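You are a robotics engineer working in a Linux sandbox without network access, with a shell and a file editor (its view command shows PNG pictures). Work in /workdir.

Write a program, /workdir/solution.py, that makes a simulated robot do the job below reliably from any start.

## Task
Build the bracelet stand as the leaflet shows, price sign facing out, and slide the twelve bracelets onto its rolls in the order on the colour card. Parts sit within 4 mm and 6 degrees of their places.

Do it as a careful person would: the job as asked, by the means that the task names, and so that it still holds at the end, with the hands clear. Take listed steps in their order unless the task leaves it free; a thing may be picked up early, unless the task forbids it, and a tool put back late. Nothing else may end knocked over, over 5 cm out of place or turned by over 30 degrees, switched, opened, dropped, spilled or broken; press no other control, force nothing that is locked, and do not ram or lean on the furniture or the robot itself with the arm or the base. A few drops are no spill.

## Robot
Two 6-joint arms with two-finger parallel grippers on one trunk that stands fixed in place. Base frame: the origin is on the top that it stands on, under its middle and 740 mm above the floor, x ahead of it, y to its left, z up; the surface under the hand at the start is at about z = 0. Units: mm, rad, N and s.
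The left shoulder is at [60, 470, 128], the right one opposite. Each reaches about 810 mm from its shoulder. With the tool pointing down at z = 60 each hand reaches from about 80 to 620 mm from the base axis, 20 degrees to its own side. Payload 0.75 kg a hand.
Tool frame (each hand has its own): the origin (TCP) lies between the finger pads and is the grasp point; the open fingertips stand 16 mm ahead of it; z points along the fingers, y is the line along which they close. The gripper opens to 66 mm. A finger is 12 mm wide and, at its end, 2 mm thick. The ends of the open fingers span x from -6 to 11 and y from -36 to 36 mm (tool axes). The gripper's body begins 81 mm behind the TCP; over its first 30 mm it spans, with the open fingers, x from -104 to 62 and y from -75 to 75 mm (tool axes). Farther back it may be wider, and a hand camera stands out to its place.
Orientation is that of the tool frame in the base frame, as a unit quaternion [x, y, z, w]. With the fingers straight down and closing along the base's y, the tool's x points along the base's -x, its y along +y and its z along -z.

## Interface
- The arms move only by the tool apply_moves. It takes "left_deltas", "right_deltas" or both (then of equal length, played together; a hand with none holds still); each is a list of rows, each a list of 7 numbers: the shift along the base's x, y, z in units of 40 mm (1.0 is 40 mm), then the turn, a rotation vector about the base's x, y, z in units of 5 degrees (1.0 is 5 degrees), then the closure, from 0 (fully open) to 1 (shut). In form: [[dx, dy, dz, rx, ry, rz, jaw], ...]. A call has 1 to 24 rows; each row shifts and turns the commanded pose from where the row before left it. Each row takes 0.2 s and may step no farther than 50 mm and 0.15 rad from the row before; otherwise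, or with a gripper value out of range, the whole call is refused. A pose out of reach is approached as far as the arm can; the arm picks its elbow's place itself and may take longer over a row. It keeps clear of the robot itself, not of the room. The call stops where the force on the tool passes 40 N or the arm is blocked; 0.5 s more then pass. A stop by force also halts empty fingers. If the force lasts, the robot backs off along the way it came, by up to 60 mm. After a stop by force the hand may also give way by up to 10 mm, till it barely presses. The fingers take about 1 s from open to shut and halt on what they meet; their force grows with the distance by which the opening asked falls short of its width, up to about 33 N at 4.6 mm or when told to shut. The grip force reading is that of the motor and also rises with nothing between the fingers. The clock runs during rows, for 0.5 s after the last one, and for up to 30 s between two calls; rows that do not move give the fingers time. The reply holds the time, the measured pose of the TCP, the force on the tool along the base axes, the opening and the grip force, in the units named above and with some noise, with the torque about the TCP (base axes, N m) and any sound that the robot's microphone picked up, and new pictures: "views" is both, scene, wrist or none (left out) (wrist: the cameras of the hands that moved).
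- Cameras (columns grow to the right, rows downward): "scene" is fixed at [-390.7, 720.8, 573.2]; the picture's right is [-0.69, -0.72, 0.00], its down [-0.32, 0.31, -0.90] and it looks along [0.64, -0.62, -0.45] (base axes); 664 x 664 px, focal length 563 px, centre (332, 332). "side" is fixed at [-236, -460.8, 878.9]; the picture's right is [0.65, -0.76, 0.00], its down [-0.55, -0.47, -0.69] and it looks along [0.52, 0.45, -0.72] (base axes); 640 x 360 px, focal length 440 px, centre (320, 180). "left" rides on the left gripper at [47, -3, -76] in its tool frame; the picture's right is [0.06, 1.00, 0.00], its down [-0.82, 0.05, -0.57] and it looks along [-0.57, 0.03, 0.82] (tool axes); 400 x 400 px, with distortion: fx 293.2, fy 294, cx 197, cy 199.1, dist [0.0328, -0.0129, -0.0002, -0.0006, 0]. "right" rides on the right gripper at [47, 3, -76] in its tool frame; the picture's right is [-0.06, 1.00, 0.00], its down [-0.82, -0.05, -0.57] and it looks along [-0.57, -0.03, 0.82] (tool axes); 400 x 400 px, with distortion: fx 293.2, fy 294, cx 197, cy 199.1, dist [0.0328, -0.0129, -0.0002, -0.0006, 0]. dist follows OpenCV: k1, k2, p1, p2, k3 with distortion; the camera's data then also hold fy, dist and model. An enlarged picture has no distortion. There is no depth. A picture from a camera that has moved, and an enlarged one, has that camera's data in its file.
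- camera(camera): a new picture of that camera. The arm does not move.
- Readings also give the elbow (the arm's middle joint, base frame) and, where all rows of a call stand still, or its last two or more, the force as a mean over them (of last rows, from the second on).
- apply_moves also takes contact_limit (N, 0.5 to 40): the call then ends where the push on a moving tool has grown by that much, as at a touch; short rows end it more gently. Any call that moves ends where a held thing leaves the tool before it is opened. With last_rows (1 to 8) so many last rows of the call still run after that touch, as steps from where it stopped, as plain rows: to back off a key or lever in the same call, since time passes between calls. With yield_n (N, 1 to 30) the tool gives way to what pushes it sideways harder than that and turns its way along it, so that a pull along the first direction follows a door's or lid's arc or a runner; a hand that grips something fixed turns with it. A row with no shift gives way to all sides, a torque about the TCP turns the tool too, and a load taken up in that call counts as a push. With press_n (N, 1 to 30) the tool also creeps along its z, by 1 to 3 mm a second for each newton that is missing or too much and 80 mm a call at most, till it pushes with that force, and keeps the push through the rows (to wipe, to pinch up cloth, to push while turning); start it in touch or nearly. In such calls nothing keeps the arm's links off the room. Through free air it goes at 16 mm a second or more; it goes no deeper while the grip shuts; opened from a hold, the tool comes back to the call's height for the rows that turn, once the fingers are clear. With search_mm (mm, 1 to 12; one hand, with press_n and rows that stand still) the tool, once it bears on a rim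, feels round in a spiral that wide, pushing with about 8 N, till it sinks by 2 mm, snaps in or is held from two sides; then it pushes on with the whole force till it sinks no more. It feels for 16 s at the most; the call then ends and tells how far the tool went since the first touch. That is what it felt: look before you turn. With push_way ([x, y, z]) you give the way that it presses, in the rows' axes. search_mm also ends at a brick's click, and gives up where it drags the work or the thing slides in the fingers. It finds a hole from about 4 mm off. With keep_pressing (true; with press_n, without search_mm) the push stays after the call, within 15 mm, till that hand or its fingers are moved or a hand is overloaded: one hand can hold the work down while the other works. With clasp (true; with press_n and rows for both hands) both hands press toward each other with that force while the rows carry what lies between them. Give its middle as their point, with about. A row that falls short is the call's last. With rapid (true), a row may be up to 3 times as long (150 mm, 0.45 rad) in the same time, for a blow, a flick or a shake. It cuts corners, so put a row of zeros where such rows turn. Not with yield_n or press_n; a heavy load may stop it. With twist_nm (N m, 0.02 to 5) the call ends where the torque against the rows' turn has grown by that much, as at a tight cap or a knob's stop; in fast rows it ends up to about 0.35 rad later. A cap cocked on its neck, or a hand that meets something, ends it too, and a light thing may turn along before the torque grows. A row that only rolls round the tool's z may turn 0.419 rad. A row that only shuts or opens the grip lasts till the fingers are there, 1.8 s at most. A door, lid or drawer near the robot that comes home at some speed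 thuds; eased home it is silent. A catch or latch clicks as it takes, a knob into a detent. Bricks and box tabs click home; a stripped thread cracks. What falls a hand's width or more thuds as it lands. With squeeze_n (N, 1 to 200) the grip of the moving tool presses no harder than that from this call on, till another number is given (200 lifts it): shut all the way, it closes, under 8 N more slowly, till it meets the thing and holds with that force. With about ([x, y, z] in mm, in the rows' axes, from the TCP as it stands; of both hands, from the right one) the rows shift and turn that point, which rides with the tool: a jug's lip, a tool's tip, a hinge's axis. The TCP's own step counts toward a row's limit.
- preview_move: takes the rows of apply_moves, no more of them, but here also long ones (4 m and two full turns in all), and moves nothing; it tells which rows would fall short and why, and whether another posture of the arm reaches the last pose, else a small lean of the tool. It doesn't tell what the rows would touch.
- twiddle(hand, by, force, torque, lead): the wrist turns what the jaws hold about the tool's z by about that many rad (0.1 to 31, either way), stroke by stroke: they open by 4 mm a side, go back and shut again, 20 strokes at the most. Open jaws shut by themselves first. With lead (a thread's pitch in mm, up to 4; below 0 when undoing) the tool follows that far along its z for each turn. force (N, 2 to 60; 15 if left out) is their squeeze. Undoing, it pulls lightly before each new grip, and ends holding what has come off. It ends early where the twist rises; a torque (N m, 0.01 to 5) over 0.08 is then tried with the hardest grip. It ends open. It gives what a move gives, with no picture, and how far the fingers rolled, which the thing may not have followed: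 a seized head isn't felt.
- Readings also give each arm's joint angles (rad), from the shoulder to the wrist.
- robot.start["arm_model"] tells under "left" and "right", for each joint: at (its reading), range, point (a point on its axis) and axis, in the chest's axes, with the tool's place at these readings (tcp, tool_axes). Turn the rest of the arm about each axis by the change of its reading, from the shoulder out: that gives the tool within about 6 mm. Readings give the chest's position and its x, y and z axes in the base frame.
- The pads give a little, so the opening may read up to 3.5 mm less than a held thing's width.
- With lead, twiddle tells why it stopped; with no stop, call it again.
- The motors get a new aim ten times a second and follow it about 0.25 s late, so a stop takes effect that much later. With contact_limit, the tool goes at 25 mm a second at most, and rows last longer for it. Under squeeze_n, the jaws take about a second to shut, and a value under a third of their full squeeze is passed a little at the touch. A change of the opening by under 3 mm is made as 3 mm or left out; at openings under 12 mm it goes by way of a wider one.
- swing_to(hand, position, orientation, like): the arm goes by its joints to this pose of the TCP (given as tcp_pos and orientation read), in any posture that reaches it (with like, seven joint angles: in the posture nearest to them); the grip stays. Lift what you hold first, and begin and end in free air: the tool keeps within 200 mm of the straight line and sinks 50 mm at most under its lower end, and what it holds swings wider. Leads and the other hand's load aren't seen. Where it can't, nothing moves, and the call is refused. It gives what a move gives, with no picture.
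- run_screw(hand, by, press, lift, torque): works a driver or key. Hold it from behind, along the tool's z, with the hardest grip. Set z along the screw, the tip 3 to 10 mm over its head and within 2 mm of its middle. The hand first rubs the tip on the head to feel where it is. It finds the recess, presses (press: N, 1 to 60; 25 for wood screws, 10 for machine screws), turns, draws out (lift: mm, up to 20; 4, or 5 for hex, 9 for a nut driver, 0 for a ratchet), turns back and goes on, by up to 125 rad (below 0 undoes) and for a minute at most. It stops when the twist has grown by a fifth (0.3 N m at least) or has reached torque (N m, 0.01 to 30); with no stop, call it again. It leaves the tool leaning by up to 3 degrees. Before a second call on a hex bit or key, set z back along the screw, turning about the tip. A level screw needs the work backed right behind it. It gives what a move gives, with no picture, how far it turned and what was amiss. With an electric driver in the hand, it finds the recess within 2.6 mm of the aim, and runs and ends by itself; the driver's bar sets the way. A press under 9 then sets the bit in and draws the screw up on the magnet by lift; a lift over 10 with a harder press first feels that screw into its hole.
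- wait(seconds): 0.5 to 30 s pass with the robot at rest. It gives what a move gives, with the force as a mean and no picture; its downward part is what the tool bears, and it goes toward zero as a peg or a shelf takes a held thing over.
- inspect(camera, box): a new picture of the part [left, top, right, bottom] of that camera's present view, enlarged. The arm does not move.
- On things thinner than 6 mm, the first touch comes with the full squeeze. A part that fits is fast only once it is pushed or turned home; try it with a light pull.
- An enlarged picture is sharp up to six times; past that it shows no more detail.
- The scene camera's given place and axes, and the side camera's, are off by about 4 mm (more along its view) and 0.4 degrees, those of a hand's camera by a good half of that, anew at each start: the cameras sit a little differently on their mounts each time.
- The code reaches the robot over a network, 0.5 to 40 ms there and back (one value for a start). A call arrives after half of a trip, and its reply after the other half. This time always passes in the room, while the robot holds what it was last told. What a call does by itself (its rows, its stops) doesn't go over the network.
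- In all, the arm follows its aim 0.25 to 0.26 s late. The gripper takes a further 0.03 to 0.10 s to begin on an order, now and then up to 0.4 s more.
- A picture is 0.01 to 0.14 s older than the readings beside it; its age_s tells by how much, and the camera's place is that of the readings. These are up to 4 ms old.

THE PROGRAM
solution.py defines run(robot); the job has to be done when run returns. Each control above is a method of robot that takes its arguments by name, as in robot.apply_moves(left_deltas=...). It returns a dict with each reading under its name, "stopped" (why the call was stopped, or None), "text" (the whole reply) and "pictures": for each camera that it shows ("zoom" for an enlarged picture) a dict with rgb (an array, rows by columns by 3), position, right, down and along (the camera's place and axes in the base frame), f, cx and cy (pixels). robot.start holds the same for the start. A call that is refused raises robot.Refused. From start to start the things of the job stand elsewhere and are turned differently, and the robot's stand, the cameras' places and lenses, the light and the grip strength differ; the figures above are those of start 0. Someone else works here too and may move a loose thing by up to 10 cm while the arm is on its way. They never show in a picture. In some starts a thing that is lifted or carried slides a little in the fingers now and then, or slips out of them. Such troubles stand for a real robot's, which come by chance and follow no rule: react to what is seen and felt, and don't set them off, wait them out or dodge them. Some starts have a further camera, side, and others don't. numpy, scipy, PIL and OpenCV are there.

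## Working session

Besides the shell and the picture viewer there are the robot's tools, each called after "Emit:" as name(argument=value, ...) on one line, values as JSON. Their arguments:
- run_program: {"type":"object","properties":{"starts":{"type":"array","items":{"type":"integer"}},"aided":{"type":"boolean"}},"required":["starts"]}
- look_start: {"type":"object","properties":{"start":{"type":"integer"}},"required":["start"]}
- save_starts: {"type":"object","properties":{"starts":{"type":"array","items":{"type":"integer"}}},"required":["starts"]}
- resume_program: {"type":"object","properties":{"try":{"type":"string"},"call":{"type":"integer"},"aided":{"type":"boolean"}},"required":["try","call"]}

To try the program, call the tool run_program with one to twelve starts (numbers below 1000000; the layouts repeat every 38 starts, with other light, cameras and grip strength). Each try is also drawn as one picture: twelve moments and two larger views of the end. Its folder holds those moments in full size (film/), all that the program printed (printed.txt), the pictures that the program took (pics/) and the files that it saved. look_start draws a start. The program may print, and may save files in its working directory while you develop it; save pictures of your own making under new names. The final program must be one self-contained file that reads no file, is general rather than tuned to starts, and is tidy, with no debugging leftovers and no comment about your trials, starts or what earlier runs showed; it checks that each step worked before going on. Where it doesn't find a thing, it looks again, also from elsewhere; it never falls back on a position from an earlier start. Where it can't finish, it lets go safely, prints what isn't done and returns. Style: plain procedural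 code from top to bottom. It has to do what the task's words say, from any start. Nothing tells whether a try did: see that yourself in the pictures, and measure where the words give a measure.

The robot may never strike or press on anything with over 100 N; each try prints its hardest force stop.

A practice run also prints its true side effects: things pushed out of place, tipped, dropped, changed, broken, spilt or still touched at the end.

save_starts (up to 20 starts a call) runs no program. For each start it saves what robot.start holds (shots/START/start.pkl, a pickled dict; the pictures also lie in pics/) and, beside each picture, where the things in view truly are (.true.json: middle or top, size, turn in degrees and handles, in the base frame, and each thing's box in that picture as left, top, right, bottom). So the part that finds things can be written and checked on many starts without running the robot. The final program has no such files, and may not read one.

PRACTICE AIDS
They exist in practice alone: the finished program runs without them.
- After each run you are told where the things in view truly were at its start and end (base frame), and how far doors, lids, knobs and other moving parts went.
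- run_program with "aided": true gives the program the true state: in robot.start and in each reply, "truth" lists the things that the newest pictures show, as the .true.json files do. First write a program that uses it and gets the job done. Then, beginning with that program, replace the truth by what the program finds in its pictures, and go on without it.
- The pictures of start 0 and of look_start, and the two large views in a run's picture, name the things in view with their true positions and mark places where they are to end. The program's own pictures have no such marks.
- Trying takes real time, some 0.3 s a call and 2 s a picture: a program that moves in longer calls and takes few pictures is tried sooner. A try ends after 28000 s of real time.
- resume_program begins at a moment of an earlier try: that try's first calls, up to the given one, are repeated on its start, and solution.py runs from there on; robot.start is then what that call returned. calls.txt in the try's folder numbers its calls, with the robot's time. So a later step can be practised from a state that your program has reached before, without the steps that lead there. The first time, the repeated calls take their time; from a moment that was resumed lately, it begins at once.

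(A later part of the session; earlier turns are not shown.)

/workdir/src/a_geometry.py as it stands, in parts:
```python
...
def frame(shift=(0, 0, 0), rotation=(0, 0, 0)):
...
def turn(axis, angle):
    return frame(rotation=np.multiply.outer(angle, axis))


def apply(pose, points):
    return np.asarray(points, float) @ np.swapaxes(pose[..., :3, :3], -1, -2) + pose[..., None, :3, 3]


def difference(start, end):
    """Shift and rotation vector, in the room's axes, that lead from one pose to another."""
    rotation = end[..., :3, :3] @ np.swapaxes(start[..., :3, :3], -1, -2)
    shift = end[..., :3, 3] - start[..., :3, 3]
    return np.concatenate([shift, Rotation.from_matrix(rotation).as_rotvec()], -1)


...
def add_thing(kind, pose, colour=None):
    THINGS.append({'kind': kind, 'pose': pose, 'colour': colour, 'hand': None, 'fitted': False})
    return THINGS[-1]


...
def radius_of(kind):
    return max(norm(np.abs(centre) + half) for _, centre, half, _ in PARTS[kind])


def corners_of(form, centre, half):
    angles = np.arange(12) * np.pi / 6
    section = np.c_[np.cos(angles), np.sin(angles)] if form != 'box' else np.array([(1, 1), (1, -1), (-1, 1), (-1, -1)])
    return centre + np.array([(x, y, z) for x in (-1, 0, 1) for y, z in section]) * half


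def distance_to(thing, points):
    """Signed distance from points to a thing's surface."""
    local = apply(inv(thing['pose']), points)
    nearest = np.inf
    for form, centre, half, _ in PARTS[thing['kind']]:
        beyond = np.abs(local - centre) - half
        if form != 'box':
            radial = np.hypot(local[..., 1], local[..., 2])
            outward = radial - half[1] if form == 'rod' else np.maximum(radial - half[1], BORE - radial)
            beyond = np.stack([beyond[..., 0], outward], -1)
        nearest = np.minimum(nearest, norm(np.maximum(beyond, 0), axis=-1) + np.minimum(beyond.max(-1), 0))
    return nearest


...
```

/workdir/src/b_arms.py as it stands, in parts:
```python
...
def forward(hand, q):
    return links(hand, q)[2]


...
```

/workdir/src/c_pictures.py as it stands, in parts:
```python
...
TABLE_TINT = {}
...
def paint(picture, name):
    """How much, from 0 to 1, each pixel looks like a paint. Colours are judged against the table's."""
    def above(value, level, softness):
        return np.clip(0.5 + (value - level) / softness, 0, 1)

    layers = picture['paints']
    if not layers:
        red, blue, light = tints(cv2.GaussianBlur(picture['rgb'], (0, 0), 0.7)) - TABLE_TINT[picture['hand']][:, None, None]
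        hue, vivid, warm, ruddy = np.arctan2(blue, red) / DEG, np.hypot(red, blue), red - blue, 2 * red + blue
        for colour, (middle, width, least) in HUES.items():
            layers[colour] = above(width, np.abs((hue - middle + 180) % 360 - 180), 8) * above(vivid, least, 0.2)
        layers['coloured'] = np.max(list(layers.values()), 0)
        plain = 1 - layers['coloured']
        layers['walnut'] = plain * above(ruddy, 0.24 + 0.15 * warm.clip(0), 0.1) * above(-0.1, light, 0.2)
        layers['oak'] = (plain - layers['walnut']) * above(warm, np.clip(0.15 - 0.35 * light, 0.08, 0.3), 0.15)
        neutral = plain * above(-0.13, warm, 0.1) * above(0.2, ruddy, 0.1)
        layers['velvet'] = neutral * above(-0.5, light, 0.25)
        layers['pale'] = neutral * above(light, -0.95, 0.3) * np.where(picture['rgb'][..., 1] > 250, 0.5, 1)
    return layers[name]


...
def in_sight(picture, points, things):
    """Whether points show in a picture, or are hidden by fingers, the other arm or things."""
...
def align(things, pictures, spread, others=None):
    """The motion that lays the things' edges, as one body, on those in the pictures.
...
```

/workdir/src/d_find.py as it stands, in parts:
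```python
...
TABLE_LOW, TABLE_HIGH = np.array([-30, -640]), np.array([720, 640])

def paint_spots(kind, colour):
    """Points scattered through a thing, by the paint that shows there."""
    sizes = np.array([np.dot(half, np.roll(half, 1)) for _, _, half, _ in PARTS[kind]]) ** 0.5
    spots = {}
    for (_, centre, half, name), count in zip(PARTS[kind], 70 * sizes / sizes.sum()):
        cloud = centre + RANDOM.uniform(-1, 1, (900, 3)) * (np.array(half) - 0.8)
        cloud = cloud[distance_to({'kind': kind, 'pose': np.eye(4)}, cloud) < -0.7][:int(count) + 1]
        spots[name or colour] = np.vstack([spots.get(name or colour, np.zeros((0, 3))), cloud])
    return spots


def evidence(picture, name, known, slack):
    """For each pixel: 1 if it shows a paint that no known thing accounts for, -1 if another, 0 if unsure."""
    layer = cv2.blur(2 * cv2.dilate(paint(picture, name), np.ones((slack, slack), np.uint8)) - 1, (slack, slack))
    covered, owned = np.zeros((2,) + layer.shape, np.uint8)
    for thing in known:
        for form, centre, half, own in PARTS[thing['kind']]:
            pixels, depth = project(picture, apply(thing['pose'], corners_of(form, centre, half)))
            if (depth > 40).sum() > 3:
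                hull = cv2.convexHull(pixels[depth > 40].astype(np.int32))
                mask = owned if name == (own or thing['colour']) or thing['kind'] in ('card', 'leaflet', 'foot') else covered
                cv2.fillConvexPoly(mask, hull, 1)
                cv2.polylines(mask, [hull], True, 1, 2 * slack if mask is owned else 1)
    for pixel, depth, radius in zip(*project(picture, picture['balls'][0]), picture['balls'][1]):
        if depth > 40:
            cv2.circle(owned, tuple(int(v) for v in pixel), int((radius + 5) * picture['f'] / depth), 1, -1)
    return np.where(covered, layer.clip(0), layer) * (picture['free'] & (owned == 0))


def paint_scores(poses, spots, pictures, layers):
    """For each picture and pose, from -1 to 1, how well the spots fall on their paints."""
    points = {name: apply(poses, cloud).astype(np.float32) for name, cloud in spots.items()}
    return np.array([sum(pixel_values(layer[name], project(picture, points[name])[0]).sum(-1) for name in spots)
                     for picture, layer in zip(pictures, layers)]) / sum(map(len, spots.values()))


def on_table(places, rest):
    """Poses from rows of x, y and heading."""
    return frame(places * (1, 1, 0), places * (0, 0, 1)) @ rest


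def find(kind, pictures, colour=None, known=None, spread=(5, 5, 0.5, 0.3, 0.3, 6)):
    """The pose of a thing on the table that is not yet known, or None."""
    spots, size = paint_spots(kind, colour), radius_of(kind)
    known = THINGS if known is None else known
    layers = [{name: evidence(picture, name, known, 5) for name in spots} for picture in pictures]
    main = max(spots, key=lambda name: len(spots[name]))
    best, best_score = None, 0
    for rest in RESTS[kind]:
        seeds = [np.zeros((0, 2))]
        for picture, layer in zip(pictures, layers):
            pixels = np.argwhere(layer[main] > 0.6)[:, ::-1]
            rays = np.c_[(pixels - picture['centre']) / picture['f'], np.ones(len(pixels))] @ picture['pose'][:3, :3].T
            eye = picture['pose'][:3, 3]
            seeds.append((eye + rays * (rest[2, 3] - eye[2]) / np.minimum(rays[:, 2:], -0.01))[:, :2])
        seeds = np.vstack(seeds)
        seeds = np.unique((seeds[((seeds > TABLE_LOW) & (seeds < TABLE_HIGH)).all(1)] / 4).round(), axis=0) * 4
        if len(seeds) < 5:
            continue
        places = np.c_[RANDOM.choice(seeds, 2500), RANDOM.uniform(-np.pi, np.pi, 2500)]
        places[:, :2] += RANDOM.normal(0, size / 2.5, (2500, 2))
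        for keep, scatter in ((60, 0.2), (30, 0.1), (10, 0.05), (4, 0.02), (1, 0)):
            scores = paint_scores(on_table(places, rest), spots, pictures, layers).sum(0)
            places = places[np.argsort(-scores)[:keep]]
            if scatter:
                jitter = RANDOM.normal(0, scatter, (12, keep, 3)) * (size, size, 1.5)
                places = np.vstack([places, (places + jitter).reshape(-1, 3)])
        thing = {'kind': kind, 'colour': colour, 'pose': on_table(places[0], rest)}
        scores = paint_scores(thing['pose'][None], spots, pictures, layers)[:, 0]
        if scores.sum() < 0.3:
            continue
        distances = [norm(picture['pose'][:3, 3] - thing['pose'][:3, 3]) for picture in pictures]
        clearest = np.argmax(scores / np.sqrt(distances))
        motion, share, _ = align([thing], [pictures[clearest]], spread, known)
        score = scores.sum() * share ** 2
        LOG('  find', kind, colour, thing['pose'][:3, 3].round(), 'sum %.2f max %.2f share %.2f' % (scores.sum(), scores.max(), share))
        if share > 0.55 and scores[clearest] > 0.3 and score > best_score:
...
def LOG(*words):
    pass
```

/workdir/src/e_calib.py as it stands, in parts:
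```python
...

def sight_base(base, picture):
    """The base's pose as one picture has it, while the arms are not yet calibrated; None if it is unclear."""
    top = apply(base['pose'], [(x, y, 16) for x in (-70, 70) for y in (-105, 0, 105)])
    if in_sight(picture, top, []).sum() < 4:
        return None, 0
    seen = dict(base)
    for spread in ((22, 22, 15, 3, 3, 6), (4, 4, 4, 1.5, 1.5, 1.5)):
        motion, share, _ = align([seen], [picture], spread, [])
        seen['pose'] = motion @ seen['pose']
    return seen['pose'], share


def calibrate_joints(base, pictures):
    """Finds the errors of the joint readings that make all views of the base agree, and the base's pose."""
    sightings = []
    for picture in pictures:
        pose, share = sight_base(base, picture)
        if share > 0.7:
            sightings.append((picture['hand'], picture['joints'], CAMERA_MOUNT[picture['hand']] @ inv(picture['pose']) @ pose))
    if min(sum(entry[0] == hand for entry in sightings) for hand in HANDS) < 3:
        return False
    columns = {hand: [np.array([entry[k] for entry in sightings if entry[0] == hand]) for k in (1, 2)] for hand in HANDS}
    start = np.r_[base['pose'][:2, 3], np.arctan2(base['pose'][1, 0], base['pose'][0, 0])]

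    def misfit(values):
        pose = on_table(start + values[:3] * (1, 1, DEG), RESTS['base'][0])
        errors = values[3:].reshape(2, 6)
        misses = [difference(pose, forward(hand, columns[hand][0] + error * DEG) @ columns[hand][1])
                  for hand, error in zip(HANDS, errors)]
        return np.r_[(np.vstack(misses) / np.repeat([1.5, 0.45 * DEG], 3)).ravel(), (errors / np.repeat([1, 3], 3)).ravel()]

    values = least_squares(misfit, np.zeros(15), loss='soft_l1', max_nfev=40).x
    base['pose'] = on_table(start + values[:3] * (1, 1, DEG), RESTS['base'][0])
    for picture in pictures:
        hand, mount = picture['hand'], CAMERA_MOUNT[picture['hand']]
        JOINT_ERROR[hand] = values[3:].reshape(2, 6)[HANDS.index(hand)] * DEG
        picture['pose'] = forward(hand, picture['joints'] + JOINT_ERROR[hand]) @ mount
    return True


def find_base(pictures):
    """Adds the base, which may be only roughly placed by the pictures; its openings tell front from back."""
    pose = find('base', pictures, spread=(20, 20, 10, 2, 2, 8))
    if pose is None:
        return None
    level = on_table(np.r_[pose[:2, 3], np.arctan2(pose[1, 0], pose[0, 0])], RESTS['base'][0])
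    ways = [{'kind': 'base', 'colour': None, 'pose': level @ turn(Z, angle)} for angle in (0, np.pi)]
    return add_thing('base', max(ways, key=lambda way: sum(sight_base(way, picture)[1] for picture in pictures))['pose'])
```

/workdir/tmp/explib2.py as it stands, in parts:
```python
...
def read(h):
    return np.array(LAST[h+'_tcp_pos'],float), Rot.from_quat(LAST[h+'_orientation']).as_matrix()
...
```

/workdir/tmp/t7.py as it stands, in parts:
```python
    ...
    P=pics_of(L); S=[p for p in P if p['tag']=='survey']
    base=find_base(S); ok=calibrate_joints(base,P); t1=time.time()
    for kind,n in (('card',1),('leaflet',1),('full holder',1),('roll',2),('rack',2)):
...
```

View /workdir/tmp/a.png

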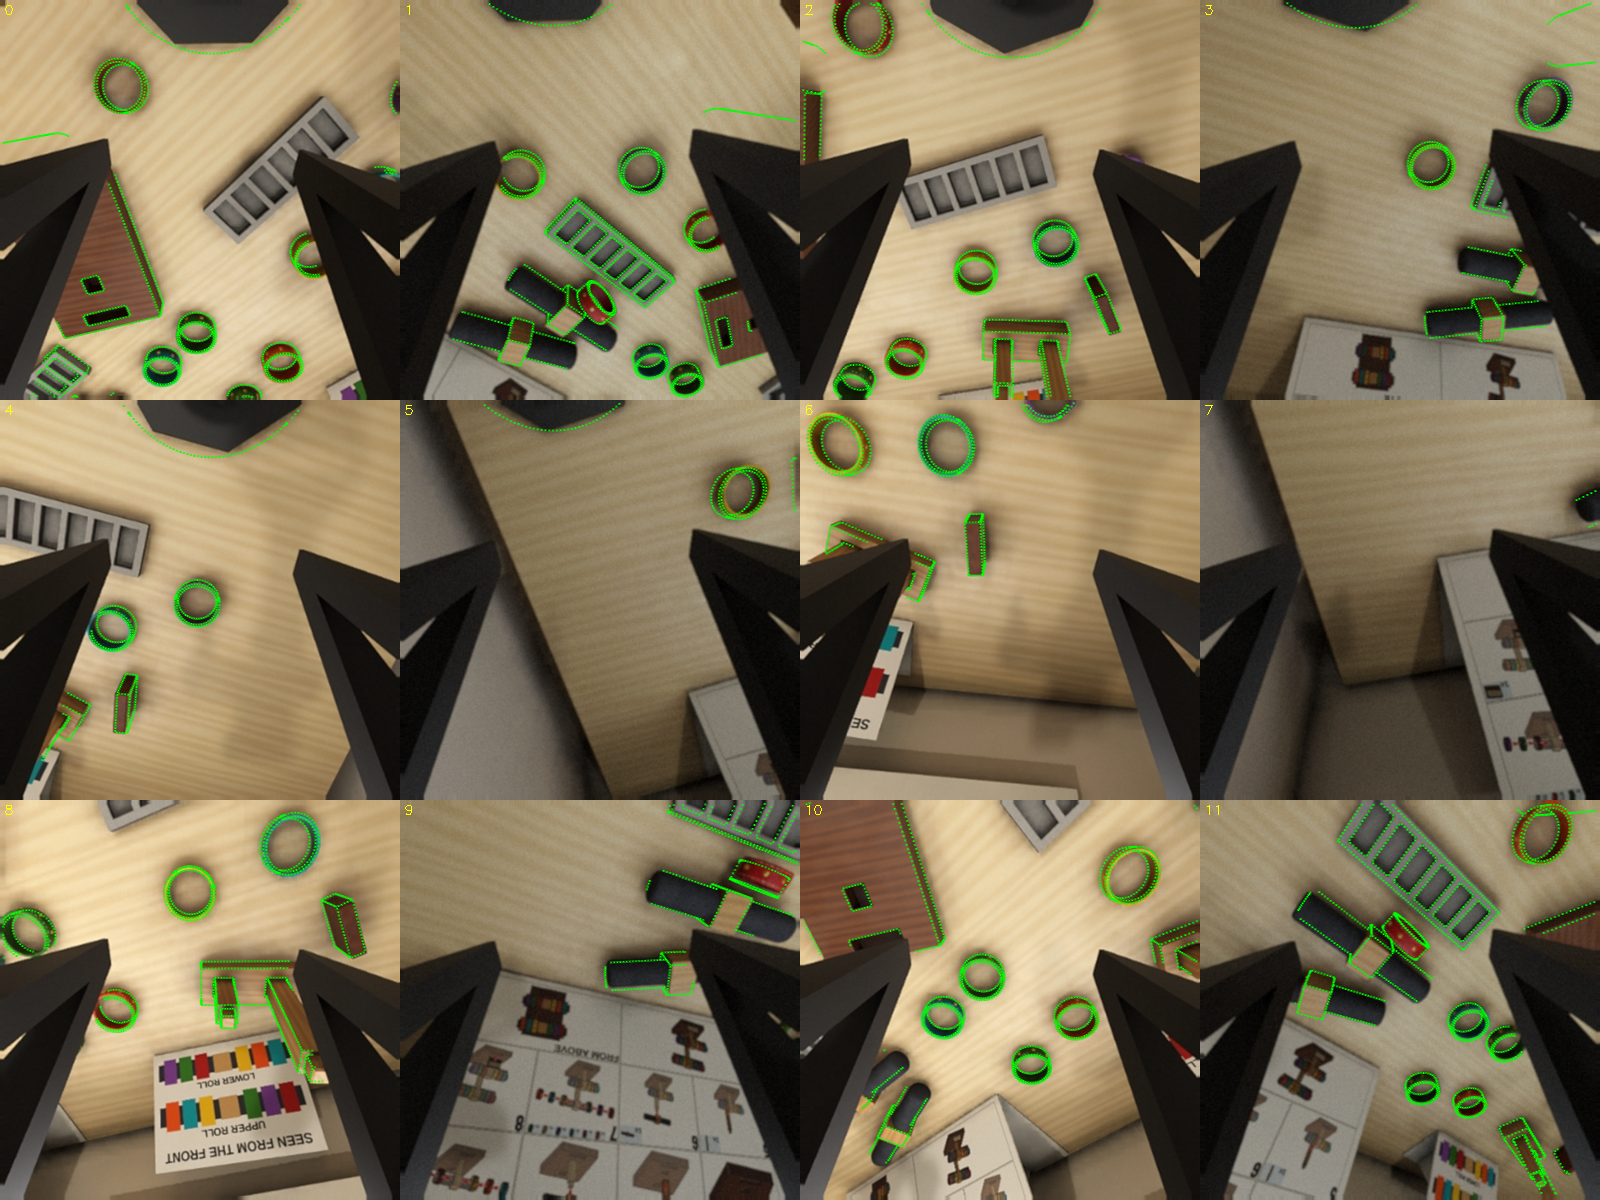

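```bash
cd /workdir; python3 - <<'EOF'
s=open('src/d_find.py').read()
i=s.index("def on_table"); j=s.index("def LOG")
s=s[:i]+'''def on_table(places, rest):
    """Poses from rows of x, y and heading."""
    return frame(places * (1, 1, 0), places * (0, 0, 1)) @ rest


def place_of(pose, rest=np.eye(4)):
    """x, y and heading of a pose that rests on the table."""
    flat = pose[:3, :3] @ rest[:3, :3].T
    return np.r_[pose[:2, 3], np.arctan2(flat[1, 0] - flat[0, 1], flat[0, 0] + flat[1, 1])]


def likely_places(kind, rest, spots, pictures, layers):
    """A few distinct places where a resting thing would cover its paints best."""
    size, main = radius_of(kind), max(spots, key=lambda name: len(spots[name]))
    seeds = [np.zeros((0, 2))]
    for picture, layer in zip(pictures, layers):
        pixels, eye = np.argwhere(layer[main] > 0.6)[:, ::-1], picture['pose'][:3, 3]
        rays = np.c_[(pixels - picture['centre']) / picture['f'], np.ones(len(pixels))] @ picture['pose'][:3, :3].T
        seeds.append((eye + rays * (rest[2, 3] - eye[2]) / np.minimum(rays[:, 2:], -0.01))[:, :2])
    seeds = np.vstack(seeds)
    seeds = np.unique((seeds[((seeds > TABLE_LOW) & (seeds < TABLE_HIGH)).all(1)] / 5).round(), axis=0) * 5
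    if len(seeds) < 5:
        return []

    def score(places):
        facing = np.where(np.sin(places[..., 2]) < -0.6, 0, 9) if kind in ('card', 'leaflet') else 0
        return paint_scores(on_table(places, rest), spots, pictures, layers).sum(0) - facing

    count = int(np.clip(12 * len(seeds), 1000, 5000))
    places = np.c_[RANDOM.choice(seeds, count) + RANDOM.normal(0, size / 2.5, (count, 2)), RANDOM.uniform(-np.pi, np.pi, count)]
    scores = score(places)
    for keep, scatter in ((24, 0.2), (16, 0.12), (8, 0.08), (5, 0.05), (4, 0.03), (3, 0.015)):
        places = distinct(places[np.argsort(-scores)], size, keep)
        tries = places + RANDOM.normal(0, scatter, (36, len(places), 3)) * (size, size, 1.5)
        tries[0], tries[1] = places, places + (0, 0, np.pi)
        scores = score(tries)
        places, scores = tries[scores.argmax(0), np.arange(len(places))], scores.max(0)
    return [on_table(place, rest) for place, value in zip(places, scores) if value > max(0.3, 0.7 * scores.max())]


def distinct(places, size, count):
    kept = []
    while len(places) and len(kept) < count:
        kept.append(places[0])
        places = places[(norm(places[:, :2] - places[0, :2], axis=1) > size / 3) | (np.cos(places[:, 2] - places[0, 2]) < 0.85)]
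    return np.array(kept)


def find(kind, pictures, colour=None, known=None, spread=(4, 4, 3, 1, 1, 5), level=True):
    """The pose of a thing on the table that is not among the known ones, or None."""
    spots, known = paint_spots(kind, colour), THINGS if known is None else known
    layers = [{name: evidence(picture, name, known) for name in spots} for picture in pictures]
    best, best_score = None, 0
    for rest in RESTS[kind]:
        for pose in likely_places(kind, rest, spots, pictures, layers):
            scores = paint_scores(pose, spots, pictures, layers)
            clearest = np.argmax(scores / np.sqrt([norm(picture['pose'][:3, 3] - pose[:3, 3]) for picture in pictures]))
            motion, share, _ = align([{'kind': kind, 'colour': colour, 'pose': pose}], [pictures[clearest]], spread, known)
            LOG('  find', kind, colour, pose[:3, 3].round(), round(place_of(pose, rest)[2] / DEG), 'sum %.2f max %.2f share %.2f' % (scores.sum(), scores.max(), share))
            if share > 0.55 and scores[clearest] > 0.3 and scores.sum() * share ** 2 > best_score:
                best, best_score = motion @ pose, scores.sum() * share ** 2
                if level:
                    eye = pictures[clearest]['pose'][:3, 3]
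                    best[:3, 3] += (best[:3, 3] - eye) * (rest[2, 3] - best[2, 3]) / (best[2, 3] - eye[2])
                    best = on_table(place_of(best, rest), rest)
    return best


'''+s[j:]
s=s.replace("def evidence(picture, name, known, slack):","def evidence(picture, name, known, slack=5):")
s=s.replace("""    return spots
""","""    if kind in BARE_AROUND:
        spots['bare'] = apply(inv(RESTS[kind][0]), [(x, y, 0) for x, y in BARE_AROUND[kind]])
    return spots
""")
s=s.replace("""

def paint_spots""","""# Places on the table, seen from a pale thing's middle, that must not be pale.
BARE_AROUND = {'rack': [(x, y) for x in range(-90, 91, 20) for y in (-50, 50)],
               'leaflet': [(x, -90) for x in range(-200, 201, 10)] + [(x, y) for x in (-235, 235) for y in range(-90, -29, 15)]}


def paint_spots""",1)
open('src/d_find.py','w').write(s)
s=open('src/c_pictures.py').read()
s=s.replace("""    return layers[name]""","""        layers['bare'] = 1 - layers['pale']
    return layers[name]""").replace("np.where(picture['rgb'][..., 1] > 250, 0.5, 1)","np.where(picture['rgb'][..., 1] > 250, 0.5, 1).astype(np.float32)")
s=s.replace("- TABLE_TINT[picture['hand']][:, None, None]","- np.float32(TABLE_TINT[picture['hand']])[:, None, None]")
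open('src/c_pictures.py','w').write(s)
s=open('src/e_calib.py').read()
i=s.index("def sight_base"); j=s.index("def calibrate_joints"); k=s.index("def find_base")
s=s[:i]+'''def sight_base(picture):
    """The base's pose as one picture has it, and by how much its openings favour it over the half-turned one."""
    if 'base' not in picture:
        picture['base'] = None, 0
        enough = (paint(picture, 'walnut') * picture['free']).sum() > 5000
        pose = find('base', [picture], known=[], spread=(8, 8, 15, 3, 3, 5), level=False) if enough else None
        if pose is not None and in_sight(picture, apply(pose, corners_of(*PARTS['base'][0][:3])), []).mean() > 0.6:
            ways = [{'kind': 'base', 'colour': None, 'pose': pose @ turn(Z, angle)} for angle in (0, np.pi)]
            fits = [align([way], [picture], (3, 3, 5, 1.5, 1.5, 1.5), []) for way in ways]
            k = int(fits[1][1] > fits[0][1])
            if fits[k][1] > 0.7:
                picture['base'] = inv(picture['pose']) @ fits[k][0] @ ways[k]['pose'], fits[k][1] - fits[1 - k][1]
    return picture['base']


'''+s[j:k].rstrip()+'\n'
a=s.index("def calibrate_joints"); b=s.index("    def misfit")
s=s[:a]+'''def calibrate_joints(pictures):
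    """Finds the errors of the joint readings that make all views of the base agree. Gives the base's pose."""
    sightings = [picture for picture in pictures if sight_base(picture)[1] > 0.05]
    if not sightings:
        return None
    start = np.array([place_of(picture['pose'] @ picture['base'][0]) for picture in sightings])
    start = start[np.argmax(np.cos(start[:, 2] - start[:, 2:]) @ [picture['base'][1] for picture in sightings])]
    sightings = [picture for picture in sightings if np.cos(place_of(picture['pose'] @ picture['base'][0])[2] - start[2]) > 0.8]

'''+'''    def misfit(values):
        pose = on_table(start + values[:3] * (1, 1, DEG), RESTS['base'][0])
        errors = dict(zip(HANDS, values[3:].reshape(2, 6) * DEG))
        seen = np.array([forward(picture['hand'], picture['joints'] + errors[picture['hand']])
                         @ CAMERA_MOUNT[picture['hand']] @ picture['base'][0] for picture in sightings])
        return np.r_[(difference(pose, seen) / np.repeat([1.5, 0.45 * DEG], 3)).ravel(), values[3:] / np.tile(np.repeat([1, 3], 3), 2)]

    values = least_squares(misfit, np.zeros(15), loss='soft_l1', max_nfev=25, ftol=1e-4).x
    JOINT_ERROR.update(zip(HANDS, values[3:].reshape(2, 6) * DEG))
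    for picture in pictures:
        picture['pose'] = forward(picture['hand'], picture['joints'] + JOINT_ERROR[picture['hand']]) @ CAMERA_MOUNT[picture['hand']]
    LOG('calibrated', [sum(p['hand'] == h for p in sightings) for h in HANDS], values.round(1), np.median(abs(misfit(values))).round(2))
    return on_table(start + values[:3] * (1, 1, DEG), RESTS['base'][0])
'''
open('src/e_calib.py','w').write(s)
s=open('tmp/t7.py').read()
s=s.replace("base=find_base(S); ok=calibrate_joints(base,P);","ok=sum(sight_base(p)[1]>.05 for p in S),sum(sight_base(p)[1]>.05 for p in P); base=add_thing('base',calibrate_joints(P));")
open('tmp/t7.py','w').write(s)
EOF
timeout 570 python3 tmp/t7.py
```

```text
007_start13 (np.int64(2), np.int64(12)) ba4/0 sh4/0 ro2/0 br4/0 br3/0 br5/0 br4/0 br3/0 br4/0 ta5/0 ro4/1 br3/0 br5/0 br4/0 br2/0 br1/0 t 2.9 7.9
    [('card', 656, 361, 65, -94), ('leaflet', 619, -208, 129, -87), ('rack', 292, -149, 7, 90), ('rack', 287, 353, 7, -90), ('sign', 467, -11, 8, -46)]
008_start0 (np.int64(2), np.int64(11)) ba5/0 sh3/0 ro4/0 br6/0 br3/0 br3/0 br4/0 br5/0 br2/0 ta4/0 ro3/0 br3/0 br2/0 br3/0 br4/0 br3/0 t 2.8 8.6
    [('card', 670, 356, 65, -87), ('leaflet', 626, -243, 129, -91), ('rack', 290, -154, 7, 90), ('rack', 181, 220, 7, 79), ('sign', 542, 275, 30, -123)]
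008_start2 (np.int64(2), np.int64(12)) ba4/0 sh4/0 ro4/1 br5/0 br5/0 br2/0 br6/0 br1/0 br4/0 ta4/0 ro5/0 br5/0 br5/0 br3/0 br2/0 br1/0 t 3.0 8.8
    [('card', 634, 165, 65, -106), ('leaflet', 617, -295, 129, -90), ('rack', 294, 250, 7, -90), ('rack', 289, -253, 7, -91), ('sign', 483, 285, 30, -81)]
008_start43 (np.int64(1), np.int64(9)) ba7/1 sh12/1 ro5/1 br8/0 br13/0 br9/0 br6/1 br14/0 br7/0 ta11/1 ro7/1 br3/0 br6/0 br10/0 br4/0 br11/0 t 2.7 9.2
    [('card', 662, 288, 65, -94), ('leaflet', 629, -190, 129, -89), ('rack', 295, -150, 7, 91), ('rack', 291, 355, 7, 91), ('sign', 493, 471, 22, -172)]
008_start9 (np.int64(5), np.int64(15)) ba7/1 sh11/1 ro6/1 br8/0 br10/0 br4/0 br6/0 br3/0 br3/0 ta12/1 ro6/1 br10/0 br11/0 br13/0 br2/0 br5/0 t 3.6 8.8
    [('card', 550, 305, 65, -88), ('leaflet', 564, -274, 129, -84), ('rack', 234, 307, 7, 91), ('rack', 264, -198, 7, 88), ('sign', 298, 295, 30, 109)]
008_start49 (np.int64(2), np.int64(12)) ba2/0 sh4/1 ro4/0 br2/0 br2/0 br4/0 br2/0 br5/0 br4/1 ta4/1 ro4/0 br5/0 br3/0 br4/0 br5/0 br6/0 t 3.4 8.6
    [('card', 652, 226, 65, -90), ('leaflet', 619, -312, 129, -91), ('rack', 289, 252, 7, -90), ('rack', 184, -152, 7, 58), ('sign', 563, 185, 22, -63)]
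MISSING leaflet
008_start12 (np.int64(2), np.int64(12)) ba1/0 sh1/0 ro3/0 br0/0 br1/0 br3/0 br4/0 br4/0 br3/1 ta2/0 ro3/0 br2/0 br1/0 br2/0 br2/0 br4/1 t 3.1 10.3
    [('card', 625, 175, 65, -82), ('rack', 292, 250, 7, 90), ('rack', 288, -252, 7, -90), ('sign', 245, 32, 22, -86)]
008_start17 (np.int64(3), np.int64(13)) ba5/0 sh7/1 ro3/1 br10/0 br6/1 br8/0 br4/0 br5/0 br7/0 ta8/1 ro4/1 br7/0 br8/0 br3/0 br1/0 br1/0 t 3.5 10.2
    [('card', 672, 43, 65, -91), ('leaflet', 617, -352, 129, -93), ('rack', 295, 148, 7, 89), ('rack', 312, -338, 7, -90), ('sign', 386, 171, 22, -175)]
008_start56 (np.int64(2), np.int64(12)) ba6/0 sh3/0 ro5/0 br4/0 br4/0 br4/0 br4/0 br5/0 br5/0 ta3/0 ro6/0 br5/0 br3/0 br4/0 br5/0 br4/0 t 3.1 9.4
    [('card', 639, 277, 65, -94), ('leaflet', 595, -304, 129, -91), ('rack', 295, -250, 7, 90), ('rack', 293, 255, 7, 90), ('sign', 538, 365, 22, 117)]
```

```bash
cd /workdir; python3 - <<'EOF'
s=open('src/d_find.py').read()
s=s.replace("""                mask = owned if name == (own or thing['colour']) or thing['kind'] in ('card', 'leaflet', 'foot') else covered
""","""                mask = covered if name in COLOURS and name != thing['colour'] and thing['kind'] not in PRINTS else owned
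""").replace("for form, centre, half, own in PARTS","for form, centre, half, _ in PARTS").replace("if kind in ('card', 'leaflet') else 0","if kind in PRINTS else 0")
s=s.replace("# Places on the table","PRINTS = ('card', 'leaflet')\n# Places on the table")
open('src/d_find.py','w').write(s)
EOF
timeout 570 python3 tmp/t7.py 12 | grep -v "find bracelet\|find base"; timeout 570 python3 tmp/t7.py 13 0 2 9 | cut -c1-250
```

```text
calibrated [6, 6] [19.2  5.1  2.6 -1.7  0.2 -0.5  4.2 -0.2 -5.4  0.7 -0.1 -0.2 -2.4  0.6  0.9] 0.48
  find card None [620. 177.  65.] -86 sum 1.95 max 0.77 share 0.95
  find leaflet None [ 589. -332.  129.] -86 sum 2.27 max 0.54 share 1.00
  find leaflet None [417. -79. 129.] -67 sum 1.80 max 0.41 share 0.34
  find leaflet None [ 648. -136.  129.] -141 sum 1.69 max 0.53 share 0.59
  find full holder None [468. 178.  12.] -55 sum 2.95 max 0.83 share 0.91
  find full holder None [471. 174.  12.] 93 sum 2.26 max 0.69 share 0.48
  find roll None [ 478. -249.   21.] 90 sum 2.29 max 0.60 share 0.97
  find roll None [ 400. -219.   21.] -86 sum 2.02 max 0.62 share 0.98
  find roll None [ 400. -216.   21.] -88 sum 2.58 max 0.72 share 0.99
  find rack None [ 292. -266.    7.] -91 sum 3.10 max 0.93 share 0.83
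  find rack None [292. 240.   7.] 87 sum 3.02 max 1.00 share 0.88
  find rack None [ 288. -248.    7.] 104 sum 3.01 max 0.88 share 0.83
  find rack None [ 292. -260.    7.] 91 sum 3.18 max 0.96 share 0.84
  find rack None [ 292. -254.    7.] -86 sum 3.18 max 0.94 share 0.84
  find rack None [ 291. -227.    7.] 92 sum 2.83 max 0.83 share 0.67
  find sign None [244.  39.  22.] 92 sum 2.88 max 0.96 share 0.94
  find sign None [241.  32.   8.] 66 sum 1.23 max 0.55 share 0.48
  find sign None [249.  32.   8.] -109 sum 1.23 max 0.54 share 0.38
  find sign None [245.  38.  30.] -92 sum 2.73 max 0.98 share 0.69
  find sign None [242.  36.  30.] 90 sum 2.67 max 0.97 share 0.71
008_start12 (np.int64(2), np.int64(12)) ba0/0 sh1/0 ro3/1 br1/0 br1/0 br2/0 br4/0 br4/0 br3/1 ta2/0 ro3/0 br2/0 br2/0 br2/0 br2/0 br4/1 t 3.7 8.6
    [('card', 624, 175, 65, -82), ('leaflet', 609, -322, 129, -93), ('rack', 293, 250, 7, 90), ('rack', 288, -252, 7, -90), ('sign', 245, 33, 22, 95)]
007_start13 (np.int64(2), np.int64(12)) ba4/0 sh4/0 ro2/0 br4/0 br3/0 br5/0 br4/0 br3/0 br4/0 ta5/0 ro4/1 br3/0 br5/0 br4/0 br2/0 br1/0 t 3.4 8.5
    [('card', 656, 361, 65, -95), ('leaflet', 621, -227, 129, -87), ('rack', 292, -149, 7, 90), ('rack', 287, 353, 7, -90), ('sign', 585, 213, 22, 10)]
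008_start0 (np.int64(2), np.int64(11)) ba5/0 sh3/0 ro4/0 br6/0 br3/0 br3/0 br4/0 br5/0 br2/0 ta4/0 ro3/0 br3/0 br2/0 br3/0 br3/0 br3/0 t 3.5 9.0
    [('card', 671, 359, 65, -87), ('leaflet', 627, -244, 129, -90), ('rack', 290, -154, 7, 90), ('rack', 181, 220, 7, 79), ('sign', 554, 277, 22, -129)]
008_start2 (np.int64(2), np.int64(11)) ba4/0 sh4/0 ro5/1 br4/0 br4/0 br2/0 br6/0 br1/0 br3/0 ta4/0 ro6/0 br4/0 br5/0 br3/0 br1/0 br2/0 t 3.3 9.1
    [('card', 635, 165, 65, -106), ('leaflet', 616, -269, 129, -89), ('rack', 294, 250, 7, 90), ('rack', 289, -252, 7, 90), ('sign', 601, -32, 22, -30)]
008_start9 (np.int64(4), np.int64(14)) ba7/1 sh11/1 ro6/1 br9/0 br10/0 br5/0 br6/0 br4/0 br3/0 ta12/1 ro7/1 br10/0 br11/0 br14/0 br2/0 br5/0 t 3.5 9.0
    [('card', 550, 304, 65, -88), ('leaflet', 564, -276, 129, -84), ('rack', 234, 307, 7, 91), ('rack', 264, -198, 7, -92), ('sign', 326, 444, 22, 75)]
```

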